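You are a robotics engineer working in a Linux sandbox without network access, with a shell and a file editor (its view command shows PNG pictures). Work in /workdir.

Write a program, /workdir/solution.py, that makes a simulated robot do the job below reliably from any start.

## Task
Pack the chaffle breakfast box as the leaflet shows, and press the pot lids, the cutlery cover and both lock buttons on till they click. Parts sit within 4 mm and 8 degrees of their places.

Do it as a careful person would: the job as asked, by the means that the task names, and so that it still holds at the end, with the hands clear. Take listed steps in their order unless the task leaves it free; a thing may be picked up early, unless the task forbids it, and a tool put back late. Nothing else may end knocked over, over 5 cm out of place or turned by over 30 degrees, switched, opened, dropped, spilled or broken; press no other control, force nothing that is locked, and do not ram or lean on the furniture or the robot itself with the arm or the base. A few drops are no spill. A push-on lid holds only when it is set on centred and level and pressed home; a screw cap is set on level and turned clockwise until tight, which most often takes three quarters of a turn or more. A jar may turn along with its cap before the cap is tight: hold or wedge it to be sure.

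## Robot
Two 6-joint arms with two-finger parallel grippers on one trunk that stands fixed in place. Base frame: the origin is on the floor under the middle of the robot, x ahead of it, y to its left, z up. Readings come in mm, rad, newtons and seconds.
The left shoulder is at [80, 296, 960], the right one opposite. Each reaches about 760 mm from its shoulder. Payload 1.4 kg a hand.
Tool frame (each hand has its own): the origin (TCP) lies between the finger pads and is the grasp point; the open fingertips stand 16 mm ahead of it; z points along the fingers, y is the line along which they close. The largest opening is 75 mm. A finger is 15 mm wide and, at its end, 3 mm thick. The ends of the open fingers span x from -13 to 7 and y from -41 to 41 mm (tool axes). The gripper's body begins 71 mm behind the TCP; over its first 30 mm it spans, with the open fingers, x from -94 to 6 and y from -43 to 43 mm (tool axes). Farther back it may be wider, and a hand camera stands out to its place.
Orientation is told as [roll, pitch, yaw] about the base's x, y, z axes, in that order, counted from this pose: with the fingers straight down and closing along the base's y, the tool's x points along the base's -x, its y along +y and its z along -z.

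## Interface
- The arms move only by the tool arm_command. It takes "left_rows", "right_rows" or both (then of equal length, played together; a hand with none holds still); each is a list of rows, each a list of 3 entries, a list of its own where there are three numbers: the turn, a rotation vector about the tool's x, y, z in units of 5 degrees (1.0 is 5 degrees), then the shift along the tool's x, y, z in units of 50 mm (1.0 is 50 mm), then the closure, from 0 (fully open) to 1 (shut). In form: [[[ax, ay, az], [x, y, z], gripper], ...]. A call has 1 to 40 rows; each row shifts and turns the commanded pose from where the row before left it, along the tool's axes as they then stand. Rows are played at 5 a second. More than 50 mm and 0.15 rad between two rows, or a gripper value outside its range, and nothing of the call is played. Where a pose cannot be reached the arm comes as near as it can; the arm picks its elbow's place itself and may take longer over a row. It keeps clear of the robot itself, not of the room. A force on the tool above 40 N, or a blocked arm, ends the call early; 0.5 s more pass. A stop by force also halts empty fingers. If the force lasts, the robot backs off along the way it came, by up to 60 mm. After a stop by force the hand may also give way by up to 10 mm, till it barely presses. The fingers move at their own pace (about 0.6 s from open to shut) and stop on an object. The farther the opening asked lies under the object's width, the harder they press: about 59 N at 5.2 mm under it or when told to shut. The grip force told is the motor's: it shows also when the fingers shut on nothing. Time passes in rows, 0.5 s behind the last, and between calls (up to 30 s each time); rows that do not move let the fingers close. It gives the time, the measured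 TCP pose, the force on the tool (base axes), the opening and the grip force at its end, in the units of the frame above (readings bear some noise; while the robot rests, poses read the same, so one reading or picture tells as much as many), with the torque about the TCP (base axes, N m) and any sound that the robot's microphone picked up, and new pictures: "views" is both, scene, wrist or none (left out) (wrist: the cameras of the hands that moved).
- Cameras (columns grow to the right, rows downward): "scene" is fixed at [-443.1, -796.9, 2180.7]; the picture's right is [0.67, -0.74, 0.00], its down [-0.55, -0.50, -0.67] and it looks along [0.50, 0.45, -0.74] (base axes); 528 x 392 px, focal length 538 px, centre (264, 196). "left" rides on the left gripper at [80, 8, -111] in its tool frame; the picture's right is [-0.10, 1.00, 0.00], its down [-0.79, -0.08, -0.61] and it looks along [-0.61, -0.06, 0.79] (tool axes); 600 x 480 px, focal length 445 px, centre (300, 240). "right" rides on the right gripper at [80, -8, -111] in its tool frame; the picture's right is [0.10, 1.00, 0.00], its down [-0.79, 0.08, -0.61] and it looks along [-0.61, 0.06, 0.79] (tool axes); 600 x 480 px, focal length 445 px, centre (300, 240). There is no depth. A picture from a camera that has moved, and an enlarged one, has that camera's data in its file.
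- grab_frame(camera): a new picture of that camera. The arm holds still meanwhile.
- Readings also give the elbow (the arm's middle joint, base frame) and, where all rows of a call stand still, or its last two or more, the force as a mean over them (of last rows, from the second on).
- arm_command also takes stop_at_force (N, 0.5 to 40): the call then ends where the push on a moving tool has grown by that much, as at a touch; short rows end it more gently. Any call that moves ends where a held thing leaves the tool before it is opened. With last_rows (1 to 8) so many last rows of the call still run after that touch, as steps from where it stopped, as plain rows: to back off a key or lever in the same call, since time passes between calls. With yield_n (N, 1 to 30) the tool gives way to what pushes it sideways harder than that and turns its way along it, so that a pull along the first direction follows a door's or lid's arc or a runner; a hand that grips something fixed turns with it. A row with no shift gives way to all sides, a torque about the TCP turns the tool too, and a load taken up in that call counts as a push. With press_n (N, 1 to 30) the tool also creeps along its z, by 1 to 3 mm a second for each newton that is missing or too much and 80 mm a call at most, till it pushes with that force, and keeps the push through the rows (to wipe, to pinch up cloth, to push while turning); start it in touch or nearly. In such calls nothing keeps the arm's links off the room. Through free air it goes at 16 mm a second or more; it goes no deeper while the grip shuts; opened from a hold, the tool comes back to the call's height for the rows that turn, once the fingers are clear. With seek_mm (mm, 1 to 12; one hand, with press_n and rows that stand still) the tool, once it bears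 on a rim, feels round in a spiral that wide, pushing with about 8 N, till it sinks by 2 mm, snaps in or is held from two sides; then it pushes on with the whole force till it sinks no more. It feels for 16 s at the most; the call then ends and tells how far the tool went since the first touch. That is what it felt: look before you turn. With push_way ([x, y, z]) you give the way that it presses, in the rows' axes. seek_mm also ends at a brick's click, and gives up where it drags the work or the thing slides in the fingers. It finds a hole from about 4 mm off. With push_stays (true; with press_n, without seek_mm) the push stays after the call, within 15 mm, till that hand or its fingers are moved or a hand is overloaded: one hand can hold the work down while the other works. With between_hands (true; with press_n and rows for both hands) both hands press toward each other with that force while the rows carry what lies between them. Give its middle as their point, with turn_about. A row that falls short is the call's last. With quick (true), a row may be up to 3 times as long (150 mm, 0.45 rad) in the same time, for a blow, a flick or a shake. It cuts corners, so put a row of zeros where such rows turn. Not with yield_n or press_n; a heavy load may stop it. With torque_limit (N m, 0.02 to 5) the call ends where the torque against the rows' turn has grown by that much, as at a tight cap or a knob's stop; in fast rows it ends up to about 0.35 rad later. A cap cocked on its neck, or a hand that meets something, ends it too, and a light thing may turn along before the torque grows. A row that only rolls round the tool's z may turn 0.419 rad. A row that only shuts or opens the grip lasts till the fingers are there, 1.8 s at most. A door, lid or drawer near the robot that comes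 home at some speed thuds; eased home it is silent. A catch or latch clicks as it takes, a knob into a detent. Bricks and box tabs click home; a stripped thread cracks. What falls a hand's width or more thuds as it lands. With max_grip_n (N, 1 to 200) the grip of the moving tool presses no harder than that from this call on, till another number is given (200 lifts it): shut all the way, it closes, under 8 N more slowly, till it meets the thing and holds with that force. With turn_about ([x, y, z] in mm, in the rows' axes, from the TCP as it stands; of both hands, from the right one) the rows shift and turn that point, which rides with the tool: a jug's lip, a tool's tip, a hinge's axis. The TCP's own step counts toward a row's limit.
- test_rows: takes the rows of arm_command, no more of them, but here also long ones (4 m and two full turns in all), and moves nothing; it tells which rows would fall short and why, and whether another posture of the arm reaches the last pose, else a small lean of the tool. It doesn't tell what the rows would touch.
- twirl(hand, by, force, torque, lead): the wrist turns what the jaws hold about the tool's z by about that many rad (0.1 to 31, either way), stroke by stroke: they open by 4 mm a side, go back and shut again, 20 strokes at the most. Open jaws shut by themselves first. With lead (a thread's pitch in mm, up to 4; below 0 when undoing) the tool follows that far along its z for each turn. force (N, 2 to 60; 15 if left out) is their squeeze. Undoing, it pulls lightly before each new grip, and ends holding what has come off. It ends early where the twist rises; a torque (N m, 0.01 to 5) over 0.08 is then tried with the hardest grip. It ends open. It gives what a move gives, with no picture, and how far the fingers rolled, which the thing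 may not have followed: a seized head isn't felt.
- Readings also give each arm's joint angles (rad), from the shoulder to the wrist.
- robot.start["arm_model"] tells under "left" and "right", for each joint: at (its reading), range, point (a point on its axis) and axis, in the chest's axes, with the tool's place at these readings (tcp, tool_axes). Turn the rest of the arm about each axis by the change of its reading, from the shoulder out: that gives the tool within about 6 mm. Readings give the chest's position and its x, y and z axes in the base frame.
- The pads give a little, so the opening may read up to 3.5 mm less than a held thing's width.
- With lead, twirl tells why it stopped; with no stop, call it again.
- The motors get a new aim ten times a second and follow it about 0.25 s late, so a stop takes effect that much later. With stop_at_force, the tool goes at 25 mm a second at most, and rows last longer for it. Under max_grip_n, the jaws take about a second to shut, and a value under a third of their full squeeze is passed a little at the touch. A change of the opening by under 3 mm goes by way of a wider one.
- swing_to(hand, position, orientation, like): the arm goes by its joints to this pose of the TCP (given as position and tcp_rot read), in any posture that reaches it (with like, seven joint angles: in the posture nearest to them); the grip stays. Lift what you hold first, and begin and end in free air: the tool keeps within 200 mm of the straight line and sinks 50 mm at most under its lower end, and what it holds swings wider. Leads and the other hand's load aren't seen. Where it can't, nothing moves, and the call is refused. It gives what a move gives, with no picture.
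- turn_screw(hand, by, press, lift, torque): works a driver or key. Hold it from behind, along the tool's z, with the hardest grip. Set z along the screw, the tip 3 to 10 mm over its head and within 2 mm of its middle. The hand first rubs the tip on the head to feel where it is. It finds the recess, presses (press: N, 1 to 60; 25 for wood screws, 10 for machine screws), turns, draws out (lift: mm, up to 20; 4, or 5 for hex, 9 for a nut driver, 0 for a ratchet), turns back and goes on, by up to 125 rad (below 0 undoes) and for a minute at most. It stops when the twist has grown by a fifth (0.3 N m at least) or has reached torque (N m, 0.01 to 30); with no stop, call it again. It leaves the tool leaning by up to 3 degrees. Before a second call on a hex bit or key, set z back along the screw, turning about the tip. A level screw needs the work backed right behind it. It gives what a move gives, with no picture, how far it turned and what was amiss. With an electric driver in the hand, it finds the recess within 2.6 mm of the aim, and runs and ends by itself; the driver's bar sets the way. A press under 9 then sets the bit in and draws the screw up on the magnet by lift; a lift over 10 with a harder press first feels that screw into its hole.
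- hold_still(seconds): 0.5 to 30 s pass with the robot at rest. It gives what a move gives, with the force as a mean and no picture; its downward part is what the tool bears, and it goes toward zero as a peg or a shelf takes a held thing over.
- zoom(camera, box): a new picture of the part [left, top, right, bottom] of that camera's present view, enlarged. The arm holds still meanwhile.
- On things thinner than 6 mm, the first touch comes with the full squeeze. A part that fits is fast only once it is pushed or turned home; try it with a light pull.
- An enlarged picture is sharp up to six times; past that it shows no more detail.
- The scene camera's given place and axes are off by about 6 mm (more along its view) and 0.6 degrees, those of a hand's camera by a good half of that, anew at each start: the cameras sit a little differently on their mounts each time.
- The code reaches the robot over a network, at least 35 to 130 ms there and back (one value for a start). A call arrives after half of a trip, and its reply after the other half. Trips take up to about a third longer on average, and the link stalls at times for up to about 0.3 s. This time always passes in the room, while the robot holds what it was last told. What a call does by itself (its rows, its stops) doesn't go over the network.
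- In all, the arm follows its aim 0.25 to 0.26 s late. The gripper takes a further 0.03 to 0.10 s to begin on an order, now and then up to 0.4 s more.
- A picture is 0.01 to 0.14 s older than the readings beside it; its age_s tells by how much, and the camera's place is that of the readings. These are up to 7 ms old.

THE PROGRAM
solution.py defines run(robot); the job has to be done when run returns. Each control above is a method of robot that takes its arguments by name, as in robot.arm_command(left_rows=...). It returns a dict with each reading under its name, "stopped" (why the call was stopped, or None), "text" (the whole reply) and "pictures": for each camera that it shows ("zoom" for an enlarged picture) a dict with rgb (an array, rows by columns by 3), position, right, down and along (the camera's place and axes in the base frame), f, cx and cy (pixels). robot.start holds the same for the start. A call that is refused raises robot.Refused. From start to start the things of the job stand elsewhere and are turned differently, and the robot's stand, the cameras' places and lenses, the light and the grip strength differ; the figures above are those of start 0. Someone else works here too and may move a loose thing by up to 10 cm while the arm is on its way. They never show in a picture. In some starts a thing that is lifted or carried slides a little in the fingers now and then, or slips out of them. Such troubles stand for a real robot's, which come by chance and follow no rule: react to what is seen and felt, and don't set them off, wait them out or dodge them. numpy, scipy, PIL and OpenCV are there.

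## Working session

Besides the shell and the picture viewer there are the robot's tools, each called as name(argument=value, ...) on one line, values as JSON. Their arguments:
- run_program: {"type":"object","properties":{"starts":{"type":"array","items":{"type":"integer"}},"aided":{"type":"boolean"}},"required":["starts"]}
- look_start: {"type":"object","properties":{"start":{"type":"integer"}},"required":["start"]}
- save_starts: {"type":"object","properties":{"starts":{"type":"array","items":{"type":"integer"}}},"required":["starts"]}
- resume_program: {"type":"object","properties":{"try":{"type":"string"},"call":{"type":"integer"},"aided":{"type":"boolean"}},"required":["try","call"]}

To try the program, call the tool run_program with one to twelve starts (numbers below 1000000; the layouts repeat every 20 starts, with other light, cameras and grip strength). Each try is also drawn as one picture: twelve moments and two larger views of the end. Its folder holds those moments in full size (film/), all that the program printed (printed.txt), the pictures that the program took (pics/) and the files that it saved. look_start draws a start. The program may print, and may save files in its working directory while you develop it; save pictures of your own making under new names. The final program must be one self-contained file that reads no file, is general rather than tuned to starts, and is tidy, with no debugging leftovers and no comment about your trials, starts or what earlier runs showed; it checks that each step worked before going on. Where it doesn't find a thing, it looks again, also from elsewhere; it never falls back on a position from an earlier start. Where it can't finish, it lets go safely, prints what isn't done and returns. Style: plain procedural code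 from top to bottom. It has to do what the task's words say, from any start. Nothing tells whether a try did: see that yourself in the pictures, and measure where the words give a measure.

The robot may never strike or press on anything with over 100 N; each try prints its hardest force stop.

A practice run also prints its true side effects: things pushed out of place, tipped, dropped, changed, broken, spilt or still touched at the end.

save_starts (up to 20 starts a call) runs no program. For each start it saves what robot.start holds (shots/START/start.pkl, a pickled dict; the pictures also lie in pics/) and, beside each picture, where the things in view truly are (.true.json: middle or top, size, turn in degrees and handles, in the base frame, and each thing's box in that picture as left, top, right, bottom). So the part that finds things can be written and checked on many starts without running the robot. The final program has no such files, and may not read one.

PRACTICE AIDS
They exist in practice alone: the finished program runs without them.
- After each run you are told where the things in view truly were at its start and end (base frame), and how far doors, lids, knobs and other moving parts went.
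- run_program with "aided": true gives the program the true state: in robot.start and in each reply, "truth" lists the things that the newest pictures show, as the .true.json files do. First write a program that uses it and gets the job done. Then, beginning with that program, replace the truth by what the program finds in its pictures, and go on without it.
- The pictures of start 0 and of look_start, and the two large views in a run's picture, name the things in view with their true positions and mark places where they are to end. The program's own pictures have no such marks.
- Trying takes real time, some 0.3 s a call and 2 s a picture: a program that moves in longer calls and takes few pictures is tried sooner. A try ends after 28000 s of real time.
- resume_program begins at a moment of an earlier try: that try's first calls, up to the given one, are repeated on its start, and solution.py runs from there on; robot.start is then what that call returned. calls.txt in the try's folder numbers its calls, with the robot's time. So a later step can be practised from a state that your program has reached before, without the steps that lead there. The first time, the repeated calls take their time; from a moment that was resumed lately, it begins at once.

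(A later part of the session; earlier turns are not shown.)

```bash
cd /workdir; cat src/c_arm.py src/e_vision.py
```

```text
# ---------------------------------------------------------------- the arms

SIDE = {'left': 1, 'right': -1}
OTHER = {'left': 'right', 'right': 'left'}
LOW = np.array([-2.583, -1.536, 0.42, -1.536, 0.25, -2.059])
HIGH = np.array([3.019, 2.059, 3.054, 1.536, 2.89, 2.059])
STICTION = np.array([0.12, 0.4, 0.3, 0.3, 0.25, 0.2]) * DEG
BACKLASH = np.array([0.12, 0.05, 0.05, 0.05, 0.05, 0.05]) * DEG
STIFFNESS = np.array([80, 80, 80, 30, 10, 10]) * 1e3
FULL_OPENING = 75.
FINGERTIP = 16.
FINGER = np.array([[16, -6, 5, 2.5], [-10, -30, 5.5, 6.5], [-20, -39, 6, 10], [-52, -68, 6, 23.5],
                   [-71, -94, 6, 24]])       # z, least x, greatest x, thickness
ARMS = {}
WORLD = {}


def shoulder(hand):
    return ARMS[hand]['base'][:3, 3]


def set_errors(hand, errors):
    """Takes over an arm's errors; 'skew' leads from the frame of its readings to the true one."""
    nominal = shift(60, 300 * SIDE[hand], 960)
    base = nominal @ screw([*errors[30:], 0])
    ARMS[hand].update(errors=errors, base=base, skew=base @ inverse(nominal))


def links(hand, q):
    """The frames of the six joints and of the tool."""
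    s, q = SIDE[hand], np.moveaxis(np.asarray(q, float), -1, 0)
    steps = [ARMS[hand]['base'] @ about(2, -s * q[0]), shift(20) @ about(1, q[1]),
             shift(z=264) @ about(1, q[2] - np.pi / 2), shift(245, 0, 60) @ about(1, q[3] - np.pi / 2),
             shift(z=-74) @ about(0, s * (q[4] - np.pi / 2)), about(2, s * q[5]),
             shift(-44, 0, -166.3) @ about(1, np.pi)]
    return list(itertools.accumulate(steps, np.matmul))


def joint_screws(hand, frames):
    """How each joint moves the tool, as six columns of screws in the base frame."""
    s = SIDE[hand]
    axes = np.array([F[:3, k] * sign for F, k, sign in zip(frames, (2, 1, 1, 1, 0, 2), (-s, 1, 1, 1, s, s))])
    return np.c_[np.cross([F[:3, 3] for F in frames[:6]], axes), axes].T


def solve_joints(hand, tool, straightest=np.inf):
    """The joint angles for a tool pose; not a number where it is out of reach, unless the elbow's cosine is capped."""
    s, tool = SIDE[hand], inverse(ARMS[hand]['base']) @ tool
    wrist = apply(tool, [[-44, 0, -166.3]])[..., 0, :]
    swing = np.arctan2(wrist[..., 1], wrist[..., 0])
    M = about(2, -swing) @ tool @ about(1, np.pi)
    pitch = np.arctan2(M[..., 0, 2], M[..., 2, 2])
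    out, up = norm(wrist[..., :2]) - 20 + 74 * np.sin(pitch), wrist[..., 2] + 74 * np.cos(pitch)
    upper, fore = 264, np.hypot(245, 60)
    with np.errstate(invalid='ignore'):
        bend = np.arccos(np.minimum((out ** 2 + up ** 2 - upper ** 2 - fore ** 2) / (2 * upper * fore), straightest))
    lift = np.arctan2(out, up) - np.arctan2(fore * np.sin(bend), upper + fore * np.cos(bend))
    elbow = bend + np.arctan2(60, 245)
    return np.stack([-s * swing, lift, elbow, pitch - lift - elbow + np.pi,
                     np.pi / 2 - s * np.arcsin(np.clip(M[..., 1, 2], -1, 1)),
                     s * np.arctan2(M[..., 1, 0], M[..., 1, 1])], -1)


def error_terms(hand, q, slack):
    """What a joint's true angle differs by from its reading: offset, sag, backlash, side of the load."""
    F = links(hand, q)
    p = [M[:3, 3] for M in F]
    centres = np.array([p[0], (p[1] + p[2]) / 2, (p[2] + p[3]) / 2, 0.3 * p[3] + 0.7 * p[4], p[4],
                        apply(F[6], [[-44, 0, -90]])[0]])
    force = np.outer([0, 1.47, 0.98, 0.47, 0.4, 0.55], [0, 0, -9.81e-3])
    load = np.cumsum(np.c_[force, np.cross(centres, force)][::-1], 0)[::-1]
    torque = (load * joint_screws(hand, F).T).sum(1)
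    return np.hstack([np.diag(v) for v in (np.ones(6), torque, slack, np.tanh(torque / 0.05))])


def true_joints(hand, q=None):
    arm = ARMS[hand]
    q = arm['q'] if q is None else q
    return q + error_terms(hand, q, arm['slack']) @ arm['errors'][6:30]


def read_joints(hand, true):
    """What the joints read when they truly stand at these angles."""
    return true + (true - ARMS[hand]['errors'][6:12]) - true_joints(hand, true - ARMS[hand]['errors'][6:12])


def tool_pose(hand):
    return links(hand, true_joints(hand))[6]


def joint_room(hand, q):
    """How far true joint angles are from the nearest limit; below zero where they cannot be had."""
    read = q - ARMS[hand]['errors'][6:12]
    room = np.minimum(read - LOW, HIGH - read).min(-1)
    return np.nan_to_num(np.minimum(room, q[..., 2] - LOW[2]), nan=-1.)


def nominal_mount(hand):
    s = SIDE[hand]
    along = unit(np.array([-0.6064, -0.0591 * s, 0.793]))
    down = unit(np.cross(along, [-0.097 * s, 0.9953, 0]))
    M = shift(80.4, 7.8 * s, -111)
    M[:3, :3] = np.c_[np.cross(down, along), down, along]
    return M


def mount(hand):
    return nominal_mount(hand) @ screw(ARMS[hand]['errors'][:6])


def finger_corners(side, rows):
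    return np.array([(x, side * y, z) for z, x0, x1, thick in rows for x in (x0, x1) for y in (0, thick)])


FINGER_SOLIDS = {s: [solid(finger_corners(s, rows), 1.5) for rows in (FINGER[:3], FINGER[2:])] for s in (1, -1)}
BODY = [block(-94, 6, -44, 44, -101, -71), block(-74, -14, -30, 30, -200, -101)]
CAMERA = [block(74, 102, -22, 22, -134, -106), block(-14, 76, -6, 6, -130, -112)]
BODY_SOLIDS = [solid(corners, 4) for corners in (block(-94, 6, -62, 62, -101, -62), BODY[1])]
CAMERA_SOLIDS = [solid(corners, 4) for corners in CAMERA]
LINK_SOLIDS = {1: solid(block(-35, 35, -35, 35, -30, 294)), 2: solid(block(-30, 275, -35, 35, -20, 90)),
               3: solid(block(-35, 35, -35, 35, -100, 30))}


def arm_solids(hand, frames, opening, camera=True):
    parts = BODY_SOLIDS + (CAMERA_SOLIDS if camera else [])
    for s in (1, -1):
        parts = parts + moved(shift(y=s * opening / 2), FINGER_SOLIDS[s])
    return moved(frames[6], parts) + [moved(frames[k], [body])[0] for k, body in LINK_SOLIDS.items() if camera]


def read(reply):
    """Takes over the readings of a reply, and counts the clicks that were heard."""
    WORLD['heard'] += bool(re.search(r'heard:.*(click|snap)', reply.get('text', '')))
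    for hand, arm in ARMS.items():
        if hand + '_position' in reply:
            M = shift(*reply[hand + '_position'])
            M[:3, :3] = Rotation.from_euler('xyz', reply[hand + '_tcp_rot']).as_matrix()
            q = solve_joints(hand, arm['skew'] @ M @ about(1, np.pi), 0.9999)
            arm['slack'] = np.clip(arm['slack'] + (q - arm.get('q', q)) / BACKLASH, -1, 1)
            arm.update(q=q, opening=reply[hand + '_opening'], force=np.array(reply[hand + '_wrist_force']))
    return reply


def resync(hand):
    """Sets the commanded pose to the one that is read, so that it is known again."""
    arm, robot = ARMS[hand], WORLD['robot']
    arm['aim'] = arm['q'].copy()
    M = inverse(arm['skew']) @ links(hand, arm['aim'])[6] @ about(1, np.pi)
    try:
        read(robot.swing_to(hand=hand, position=M[:3, 3].tolist(),
                            orientation=Rotation.from_matrix(M[:3, :3]).as_euler('xyz').tolist()))
    except robot.Refused:
        pass


def send(hand, path=(), rest=0, **options):
    """Plays commanded joint angles, one set a row, and then some rows at rest."""
    arm = ARMS[hand]
    path = [arm['aim']] + list(path)
    path = np.array(path + [path[-1]] * rest)
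    tools = links(hand, path)[6]
    steps = unscrew(inverse(tools[:-1]) @ tools[1:])
    rows = [[(v[3:] / (5 * DEG)).round(6).tolist(), (v[:3] / 50).round(6).tolist(), arm['closure']] for v in steps]
    for first in range(0, len(rows), 40):
        try:
            reply = read(WORLD['robot'].arm_command(**{hand + '_rows': rows[first:first + 40]}, **options))
        except WORLD['robot'].Refused as refusal:
            raise Setback(f'the {hand} arm refused a move') from refusal
        arm['aim'] = path[min(first + 40, len(rows))]
        if reply['stopped'] or 'out of reach' in reply['text']:
            arm['shunned'].append(tools[-1])
            resync(hand)
            raise Setback(f'the {hand} arm stopped: {reply["stopped"] or "out of reach"}')
    return reply


def in_rows(hand, corners, pace, gently=False):
    """Cuts a path through joint angles into rows, at a share of the greatest speed; gently eases in and out."""
    dense = np.vstack([np.linspace(a, b, 25)[1:] for a, b in zip(corners, corners[1:])])
    dense = np.vstack([corners[0], dense])
    tools = links(hand, dense)[6]
    steps = unscrew(inverse(tools[:-1]) @ tools[1:])
    cost = np.max([norm(steps[:, :3]) / 48, norm(steps[:, 3:]) / 0.143, abs(np.diff(dense, axis=0)).max(1) / 0.25], 0)
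    done = np.r_[0, np.cumsum(cost + 1e-9)] / pace
    marks = np.linspace(0, done[-1], int(done[-1]) + 2)[1:]
    if gently:
        marks = np.convolve(np.r_[0, 0, marks, done[-1], done[-1]], np.ones(3) / 3, 'valid')
    return np.array([np.interp(marks, done, column) for column in dense.T]).T


def grip(hand, opening, force=200):
    """Opens or shuts the fingers. A thing that turns between them may end the call early, so it is repeated."""
    ARMS[hand]['closure'] = float(np.clip(1 - opening / FULL_OPENING, 0, 1))
    try:
        send(hand, rest=1, max_grip_n=force)
    except Setback:
        send(hand, rest=1, max_grip_n=force)


def straight(hand, start, goal, pieces=6):
    """True joint angles along the straight way between two tool poses."""
    step = unscrew(inverse(start) @ goal)
    return solve_joints(hand, start @ screw(np.linspace(0, 1, pieces + 1)[:, None] * step))


def slide(hand, goal, speed=60., rest=0):
    """Moves the tool straight to a pose (speed in mm/s), with each joint led by its friction."""
    arm = ARMS[hand]
    way = straight(hand, tool_pose(hand), goal)
    if joint_room(hand, way[1:]).min() < -0.03:
        raise Setback(f'the {hand} arm cannot go straight there')
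    way = way + np.linspace(arm['q'] - way[0], read_joints(hand, way[-1]) - way[-1], len(way))
    rows = in_rows(hand, way, min(speed / 240, 0.8))
    lead = STICTION * np.tanh(np.diff(rows, axis=0, prepend=way[:1]) / (0.15 * DEG))
    rows = np.clip(rows + lead + arm['sag'], LOW - [0, 0, 0.06, 0, 0, 0], HIGH)
    send(hand, np.vstack([in_rows(hand, [arm['aim'], rows[0]], 1.), rows[1:]]), rest)
    return lead[-1]


def settle(hand, goal, tolerance=0.7, tries=5, speed=60., point=(0, 0, 0)):
    """Slides to a pose and repeats it, asking a little less each time, until a point that rides with the tool reads there."""
    arm = ARMS[hand]
    for done in range(tries):
        lead = slide(hand, goal, speed)
        miss = (apply(tool_pose(hand), [point]) - apply(goal, [point]))[0]
        if norm(miss) > 18:
            break
        arm['sag'] = np.clip(0.6 * arm['sag'] + 0.4 * (arm['aim'] - lead - arm['q']), -1.5 * DEG, 1.5 * DEG)
        if norm(miss * [1, 1, 0.6]) < tolerance * (1 + 0.04 * done ** 2):
            break
    return miss

# ---------------------------------------------------------------- seeing

def colour_tables():
    a, b, light = np.meshgrid((np.arange(192) - 96) / 48, (np.arange(192) - 120) / 48, 3 + np.arange(16) / 6, indexing='ij')
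    hue, strength = (np.arctan2(-b, a) / DEG + 60) % 360 - 60, np.hypot(a, b)

    def within(v, low, high, soft):
        return np.clip(np.minimum(v - low, high - v) / soft + 0.5, 0, 1)
    tables = {name: within(hue, h0, h1, 5) * within(np.log(strength + 0.05), np.log(max(s0 + 0.05, 1e-3)), np.log(s1 + 0.05), 0.2)
              * within(light, l0, 9, 0.3) for name, (h0, h1, s0, s1, l0) in COLOURS.items()}
    for name in ('white', 'pale', 'table'):
        tables[name][(light > 5.4) & (strength < 0.3)] = name != 'table'
    return {name: table.astype(np.float32).ravel() for name, table in tables.items()}


COLOUR_TABLES = colour_tables()


def make_view(hand, picture):
    """A picture with its camera's pose, its colour codes and what of the robot stands in it."""
    arm = ARMS[hand]
    rgb = picture['rgb'].astype(np.float32)
    logs = np.log(cv2.GaussianBlur(rgb, (0, 0), 0.9) + 10)
    a, b, light = logs[..., 0] - logs[..., 1], logs[..., 2] - logs[..., 1], logs @ np.float32([0.33, 0.34, 0.33])
    cast, chroma = np.array([-0.1, 0.09]), np.stack([a, b], -1)[::4, ::4][abs(light[::4, ::4] - 4.8) < 0.4]
    for _ in range(6):
        table = chroma[norm(chroma - cast) < 0.07]
        cast = table.mean(0) if len(table) > 50 else cast
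    if len(table) > 2000 and len(arm['casts']) < 25:
        arm['casts'].append(cast)
    cast = np.median(arm['casts'] or [cast], 0)
    i, j, k = (np.clip(v + 0.5, 0, n - 1).astype(np.int32) for v, n in
               (((a - cast[0]) * 48 + 96, 192), ((b - cast[1]) * 48 + 120, 192), ((light - 3) * 6, 16)))
    view = dict(hand=hand, soft=cv2.GaussianBlur(np.sqrt(rgb + 4) * 512, (0, 0), 0.7).astype(np.int16), codes=(i * 192 + j) * 16 + k,
                f=picture['f'], centre=np.array([picture['cx'], picture['cy']]) - 0.5,
                states={h: (a['q'].copy(), a['slack'].copy(), a['opening']) for h, a in ARMS.items()})
    return pose_view(view)


def spread_at(pose, mm, degrees):
    """The covariance, in the base frame, of shifts and of turns about a pose's origin."""
    return adjoint(pose) @ np.linalg.inv(weights(mm, mm, mm, degrees, degrees, degrees)) @ adjoint(pose).T


def pose_view(view):
    """Sets a view's pose, and the robot in it, by the present calibration."""
    view['robot'] = []
    for hand, (q, slack, opening) in view['states'].items():
        frames = links(hand, q + error_terms(hand, q, slack) @ ARMS[hand]['errors'][6:30])
        view['robot'] += arm_solids(hand, frames, opening, hand != view['hand'])
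        if hand == view['hand']:
            view['pose'] = frames[6] @ mount(hand)
    view['slop'] = spread_at(view['pose'] @ shift(z=150), 0.7, 0.15)
    view['free'] = np.pad(1 - paint(view, view['robot']), 1)
    return view


def take(hand):
    return make_view(hand, read(WORLD['robot'].grab_frame(camera=hand))['pictures'][hand])


def colour_map(view, colour):
    return COLOUR_TABLES[colour][view['codes']]


def lookup(image, u):
    """The values of the pixels nearest to places in an image."""
    rows, columns = image.shape[:2]
    return image[np.clip(u[..., 1] + 0.5, 0, rows - 1).astype(int), np.clip(u[..., 0] + 0.5, 0, columns - 1).astype(int)]


def pixels(view, points):
    """Where points in the camera's frame appear."""
    return points[..., :2] / np.maximum(points[..., 2:], 1) * view['f'] + view['centre']


def paint(view, solids):
    """The mask of the pixels that solids cover."""
    mask = np.zeros(view['codes'].shape, np.uint8)
    back = inverse(view['pose'])
    for _, corners in solids:
        X = apply(back, corners)
        ahead, behind = X[X[:, 2] >= 20], X[X[:, 2] < 20]
        if len(ahead):
            t = (ahead[:, None, 2:] - 20) / (ahead[:, None, 2:] - behind[:, 2:])
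            X = np.vstack([ahead, (ahead[:, None] + t * (behind - ahead[:, None])).reshape(-1, 3)])
            cv2.fillConvexPoly(mask, cv2.convexHull(pixels(view, X).round().astype(np.int32)), 1)
    return mask


def solids_of(parts):
    return [s for p in parts for s in moved(p['pose'], KINDS[p['kind']]['solids'])]


def outline(view, pose, shape, blockers, spacing=5):
    """Visible points of a part's outlines: place on the part, normal in the picture, colour."""
    M = inverse(view['pose']) @ pose
    found = []
    for corners, colour in shape['outlines']:
        X = apply(M, corners)
        if X[:, 2].min() < 15:
            continue
        u = pixels(view, X)
        start = cv2.convexHull(u.astype(np.float32), returnPoints=False)[:, 0]
        end = np.roll(start, -1)
        side = u[end] - u[start]
        length = norm(side) + 1e-9
        done = np.r_[0, np.cumsum(length)]
        s = np.arange(spacing / 2, done[-1], spacing)
        k = np.searchsorted(done, s) - 1
        t, near, far = (s - done[k]) / length[k], X[start[k], 2], X[end[k], 2]
        t = t * near / (t * near + (1 - t) * far)
        found.append(np.c_[corners[start[k]] + t[:, None] * (corners[end[k]] - corners[start[k]]),
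                           side[k, 1] / length[k], -side[k, 0] / length[k],
                           np.full(len(s), list(COLOURS).index(colour) if colour else -1)])
    points = np.vstack(found + [np.zeros((0, 6))])
    X = apply(M, points[:, :3])
    half = np.array(view['codes'].shape[::-1]) / 2
    inside = (abs(pixels(view, X) - half) < half - 5).all(1)
    points, X, eye = points[inside], apply(view['pose'], X[inside]), view['pose'][:3, 3]
    return points[~hidden(X, eye, moved(pose, shape['solids']) + view['robot'] + blockers)]


def linearised(view, pose, points):
    """Where outline points appear, and how they move along their normals when the part moves."""
    M = inverse(view['pose']) @ pose
    X, n = apply(M, points[:, :3]), points[:, 3:5]
    g = (np.c_[n, -(X[:, :2] * n).sum(1) / X[:, 2]] * view['f'] / X[:, 2:]) @ M[:3, :3]
    return pixels(view, X), np.c_[g, np.cross(points[:, :3], g)]


def edges(view, u, points, reach):
    """The way from each point to the likeliest edge along its normal (px), and its weight."""
    n, t = points[:, 3:5], np.arange(-reach - 3, reach + 4)
    line = (u[:, None] + t[:, None] * n[:, None]).astype(np.float32)
    aside = (1.5 * n[:, None, ::-1] * [-1, 1]).astype(np.float32)
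    profile = sum(cv2.remap(view['soft'], line + k * aside, None, cv2.INTER_LINEAR, borderMode=cv2.BORDER_REPLICATE)
                  for k in (-1, 0, 1)) / np.float32(192)
    slope = norm(profile[:, 3:-1] - profile[:, 1:-3]) / 2
    g = slope[:, 1:-1]
    score = np.where((g >= slope[:, :-2]) & (g > slope[:, 2:]), np.minimum(g, 8 + 0.1 * g), 0)
    codes = lookup(view['codes'], line)
    belongs = np.ones(g.shape)
    for index in np.unique(points[points[:, 5] >= 0, 5]):
        these = points[:, 5] == index
        p = COLOUR_TABLES[list(COLOURS)[int(index)]][codes[these]]
        inner = np.max([p[:, :-6], p[:, 1:-5], p[:, 2:-4]], 0)
        belongs[these] = 0.1 + 0.9 * inner * (1 - 0.3 * (p[:, 5:-1] + p[:, 6:]))
    score = score * belongs * np.exp(-(t[3:-3] / reach) ** 2)
    k, i = score.argmax(1), np.arange(len(u))
    before, peak, after = slope[i, k], slope[i, k + 1], slope[i, k + 2]
    way = t[k + 3] + np.clip(0.5 * (before - after) / (before - 2 * peak + after - 1e-9), -0.5, 0.5)
    return way, np.clip((peak - 1) / 3, 0, 1) * (score[i, k] > 0) * np.minimum(1, 2.5 * belongs[i, k])


def track(shape, pose, views, prior, reaches=(8, 5, 3, 2, 2), blockers=(), centre=None):
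    """Fits a part's outlines to the edges in the views. The prior holds it near the centre pose.

    Each view may be off by its own slop. Returns the pose, the information that the pictures give about it,
    the share of the outline that lies on edges, the number of points that were to be seen,
    and for each view by itself its information and its pull on the pose.
    """
    centre = pose if centre is None else centre
    apart = np.zeros((len(views), 6))
    for turn, reach in enumerate(reaches):
        if turn % 3 == 0:
            sets = [outline(view, pose @ screw(v), shape, list(blockers)) for view, v in zip(views, apart)]
        local, found = adjoint(inverse(pose)), []
        for k, (view, points) in enumerate(zip(views, sets)):
            if len(points) > 3:
                u, J = linearised(view, pose @ screw(apart[k]), points)
                found.append((k, J, *edges(view, u, points, reach), local @ view['slop'] @ local.T))
        if not found:
            return pose, np.zeros((6, 6)), 0., 0, []
        offset, before, step = unscrew(inverse(centre) @ pose), apart.copy(), np.zeros(6)
        for width in (0.7, 0.35, 0.25, 0.25):
            terms, evidence = [], []
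            for k, J, way, weight, slop in found:
                w = weight / (1 + ((way - J @ (step + apart[k] - before[k])) / (reach * width)) ** 2) / (0.6 * reach) ** 2
                H = J.T @ (J * w[:, None])
                evidence.append((views[k], H, J.T @ (w * way) + H @ before[k]))
                terms.append(np.linalg.solve(np.eye(6) + H @ slop, np.c_[H, evidence[-1][2]]))
            information, pull = np.sum(terms, 0)[:, :6], np.sum(terms, 0)[:, 6]
            step = np.linalg.solve(information + prior, pull - prior @ offset)
            for (k, *_, slop), term in zip(found, terms):
                apart[k] = slop @ (term[:, 6] - term[:, :6] @ step)
        pose = pose @ screw(step)
    fits = np.concatenate([weight * (abs(way - J @ (step + apart[k] - before[k])) < 1.2) for k, J, way, weight, _ in found])
    return pose, information, fits.mean(), len(fits), [(view, H, pull - H @ step) for view, H, pull in evidence]


COMPASS = np.float32([np.cos(np.arange(20) * np.pi / 10), np.sin(np.arange(20) * np.pi / 10)])


def overlap(view, maps, shape, poses):
    """How well a part at each pose fills a patch of its colour and ends where that ends."""
    colour, seen = maps
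    X = apply(inverse(view['pose']) @ poses, shape['hull'])
    u = pixels(view, X).astype(np.float32)
    each = np.arange(len(u))[:, None]
    corners = u[each, (u @ COMPASS).argmax(1)]
    sides = np.roll(corners, -1, 1) - corners
    length = norm(sides) + 1e-6
    done = np.cumsum(length, 1)
    s = (np.arange(28, dtype=np.float32) + 0.5) / 28 * done[:, -1:]
    k = (done[:, None] < s[..., None]).sum(2)
    along = sides[each, k] / length[each, k, None]
    rim = corners[each, k] + along * (s - done[each, k] + length[each, k])[..., None]
    middle, out = rim.mean(1, keepdims=True), along[..., ::-1] * np.float32([1, -1])
    total = 0.
    for scale, margin, gain in ((0.3, 0, 0.25), (0.65, 0, 0.35), (0.92, 0, 0.4), (1.03, 2.5, -0.35), (1.14, 4, -0.25)):
        p = middle + (rim - middle) * scale + out * margin + 1
        total = total + gain * (lookup(seen, p) * (lookup(colour, p) - (0.3 if gain > 0 else 0))).mean(1)
    return np.where(X[..., 2].min(1) > 30, total, 0)


def hunting_maps(view, shape, blockers=()):
    colour = np.max([colour_map(view, name) for name in set(shape['colour'].split('+'))], 0)
    return np.pad(colour, 1), view['free'] * np.pad(1 - paint(view, blockers), 1)


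def hunt(shape, poses, views, maps, spread, rounds=6, keep=12):
    """Improves candidate poses by trial; the columns of spread are the moves that are tried."""
    scores = np.zeros(0)
    for turn in range(rounds + 1):
        scores = sum(overlap(view, m, shape, poses) for view, m in zip(views, maps))
        best = np.argsort(-scores)[:keep]
        if turn == rounds:
            return poses[best], scores[best]
        moves = RANDOM.normal(size=(len(best), 20, spread.shape[1])) @ spread.T * 0.65 ** turn
        moves[:, 0] = 0
        poses = (poses[best, None] @ screw(moves.reshape(-1, 6)).reshape(len(best), 20, 4, 4)).reshape(-1, 4, 4)


def on_plane(view, u, z):
    """The points at height z that pixels show."""
    rays = np.c_[(np.reshape(u, (-1, 2)) - view['centre']) / view['f'], np.ones(np.size(u) // 2)] @ view['pose'][:3, :3].T
    eye = view['pose'][:3, 3]
    return eye + rays * ((z - eye[2]) / np.minimum(rays[:, 2], -0.05))[:, None]


# ---------------------------------------------------------------- calibrating on the box

# An arm's errors: its camera's mount, the four terms of error_terms for each joint, and the place of its base.
ERROR_UNITS = np.r_[np.ones(3), np.full(27, DEG), np.ones(3), DEG, DEG]
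ERROR_MEANS = ERROR_UNITS * np.r_[0, 0, 0, -0.3, 0, 0,
                                  0, 0.2, 0, 0, 0, 0,
                                  0, 0.035, 0.02, 0.33, 0.25, 0,
                                  -0.085, 0, 0, 0, -0.03, -0.05,
                                  0, 0, 0, 0.05, 0.115, 0,
                                  0, 0, -2.9, 0, -0.75]
ERROR_SIGMAS = ERROR_UNITS * np.r_[2.3, 2.3, 4.3, 0.2, 0.15, 0.27,
                                   0.4, 0.15, 0.25, 2.3, 1.1, 2.5,
                                   0.01, 0.01, 0.012, 0.05, 0.25, 0.01,
                                   0.03, 0.012, 0.012, 0.02, 0.015, 0.012,
                                   0.01, 0.03, 0.01, 0.03, 0.035, 0.01,
                                   10, 2, 1.5, 0.23, 0.21]
JOINT_NOISE = np.array([0.05, 0.03, 0.03, 0.03, 0.03, 0.03]) * DEG
SIGHTINGS = []
SPOTS = []


def camera_model(hand, q, slack):
    """The camera's pose, and how it moves (base frame) with the arm's errors and with its joints."""
    terms = error_terms(hand, q, slack)
    frames = links(hand, q + terms @ ARMS[hand]['errors'][6:30])
    camera, screws = frames[6] @ mount(hand), joint_screws(hand, frames)
    return camera, np.c_[adjoint(camera), screws @ terms, adjoint(ARMS[hand]['base'])[:, :5]], screws


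def calibrate(rounds=3):
    """Fits both arms' errors, and the poses of things that stand flat on the table, to all sightings of them."""
    n = len(ERROR_SIGMAS)
    for _ in range(rounds):
        H = np.zeros((2 * n + 6 * len(SPOTS),) * 2)
        g = np.zeros(len(H))
        for k, arm in enumerate(ARMS.values()):
            H[k * n:k * n + n, k * n:k * n + n] = np.diag(ERROR_SIGMAS ** -2)
            g[k * n:k * n + n] = (ERROR_MEANS - arm['errors']) / ERROR_SIGMAS ** 2
        for k, spot in enumerate(SPOTS):
            at, flat = slice(2 * n + 6 * k, 2 * n + 6 * k + 6), weights(300, 300, 0.3, 0.05, 0.05, 90)
            H[at, at] = flat
            g[at] = flat @ unscrew(inverse(spot) @ shift(*spot[:2, 3], TABLE) @ about(2, heading(spot)))
        for hand, q, slack, things in SIGHTINGS:
            camera, by_errors, by_joints = camera_model(hand, q, slack)
            first, J = list(ARMS).index(hand) * n, np.zeros((6 * len(things), len(H)))
            misses, spreads, local = [], [], np.vstack([adjoint(inverse(SPOTS[k])) for k, _, _ in things])
            J[:, first:first + n] = -local @ by_errors
            for i, (k, seen, spread) in enumerate(things):
                J[6 * i:6 * i + 6, 2 * n + 6 * k:2 * n + 6 * k + 6] = np.eye(6)
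                misses.append(unscrew(inverse(SPOTS[k]) @ camera @ seen))
                loose = local[6 * i:6 * i + 6] @ by_joints * JOINT_NOISE
                spreads.append((spread + loose @ loose.T) * (misses[-1] @ np.linalg.solve(spread + loose @ loose.T, misses[-1]) / 20) + spread)
            loose = local @ by_joints * JOINT_NOISE
            WJ = np.linalg.solve(block_diag(*spreads) + loose @ loose.T, J)
            H, g = H + J.T @ WJ, g + WJ.T @ np.concatenate(misses)
        step = np.linalg.solve(H, g)
        for k, (hand, arm) in enumerate(ARMS.items()):
            set_errors(hand, arm['errors'] + step[k * n:k * n + n])
        SPOTS[:] = [spot @ screw(v) for spot, v in zip(SPOTS, step[2 * n:].reshape(-1, 6))]


def note_sightings(view, fits):
    """Keeps for the calibration what single fits in a view gave, by the number of the thing's spot."""
    floor = np.linalg.inv(weights(0.2, 0.2, 0.2, 0.07, 0.07, 0.04))
    things = [(k, inverse(view['pose']) @ pose, 1.5 * np.linalg.inv(information + weights(30, 30, 30, 10, 10, 10)) + floor)
              for k, (pose, information, *_) in fits.items()]
    if things:
        SIGHTINGS.append((view['hand'], *view['states'][view['hand']][:2], things))


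def alone(view):
    """The view as a frame of its own, without the doubt about its pose."""
    return [{**view, 'slop': np.zeros((6, 6))}]


def search_box(view, near=None, blockers=()):
    """Looks for the box in one view whose pose may be some degrees off; returns the best fit."""
    shape, view = KINDS['box'], alone(view)[0]
    maps = hunting_maps(view, shape)
    if near is None:
        rows, columns = np.nonzero(cv2.erode(maps[0] * maps[1], np.ones((9, 9)))[::4, ::4] > 0.5)
        if len(rows) < 30:
            return None
        k = RANDOM.integers(len(rows), size=2500)
        x, y, _ = on_plane(view, np.c_[columns[k], rows[k]] * 4., TABLE + 30).T
        poses = shift(x, y, TABLE) @ about(2, RANDOM.uniform(0, np.pi, len(k)))
    else:
        poses = near @ screw(RANDOM.normal(size=(500, 6)) * [22, 22, 5, 0.02, 0.02, 0.08])
    order = np.argsort(-overlap(view, maps, shape, poses))[:150]
    poses, fits = poses[order], []
    for _ in range(5 if near is None else 2):
        if not len(poses):
            break
        alike = (norm(poses[:, :2, 3] - poses[0, :2, 3]) < 45) & (abs(np.sin(heading(poses) - heading(poses[0]))) < 0.4)
        pose = hunt(shape, poses[alike], [view], [maps], np.diag([12, 12, 8, 0.035, 0.035, 0.08]), keep=8)[0][0]
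        poses = poses[~alike]
        coarse = {**shape, 'outlines': shape['outlines'][:1]}
        pose = track(coarse, pose, [view], weights(30, 30, 15, 3, 3, 8), (18, 14, 10, 8, 6, 4), blockers)[0]
        for flip in (0, np.pi) if near is None else (0,):
            fits.append(track(shape, pose @ about(2, flip), [view], weights(10, 10, 10, 2, 2, 3), (7, 5, 4, 3, 2, 2), blockers))
        if max(fit[2] * (fit[3] > 200) for fit in fits) > 0.65:
            break
    return max(fits, key=lambda fit: fit[2] * min(fit[3], 300))
```

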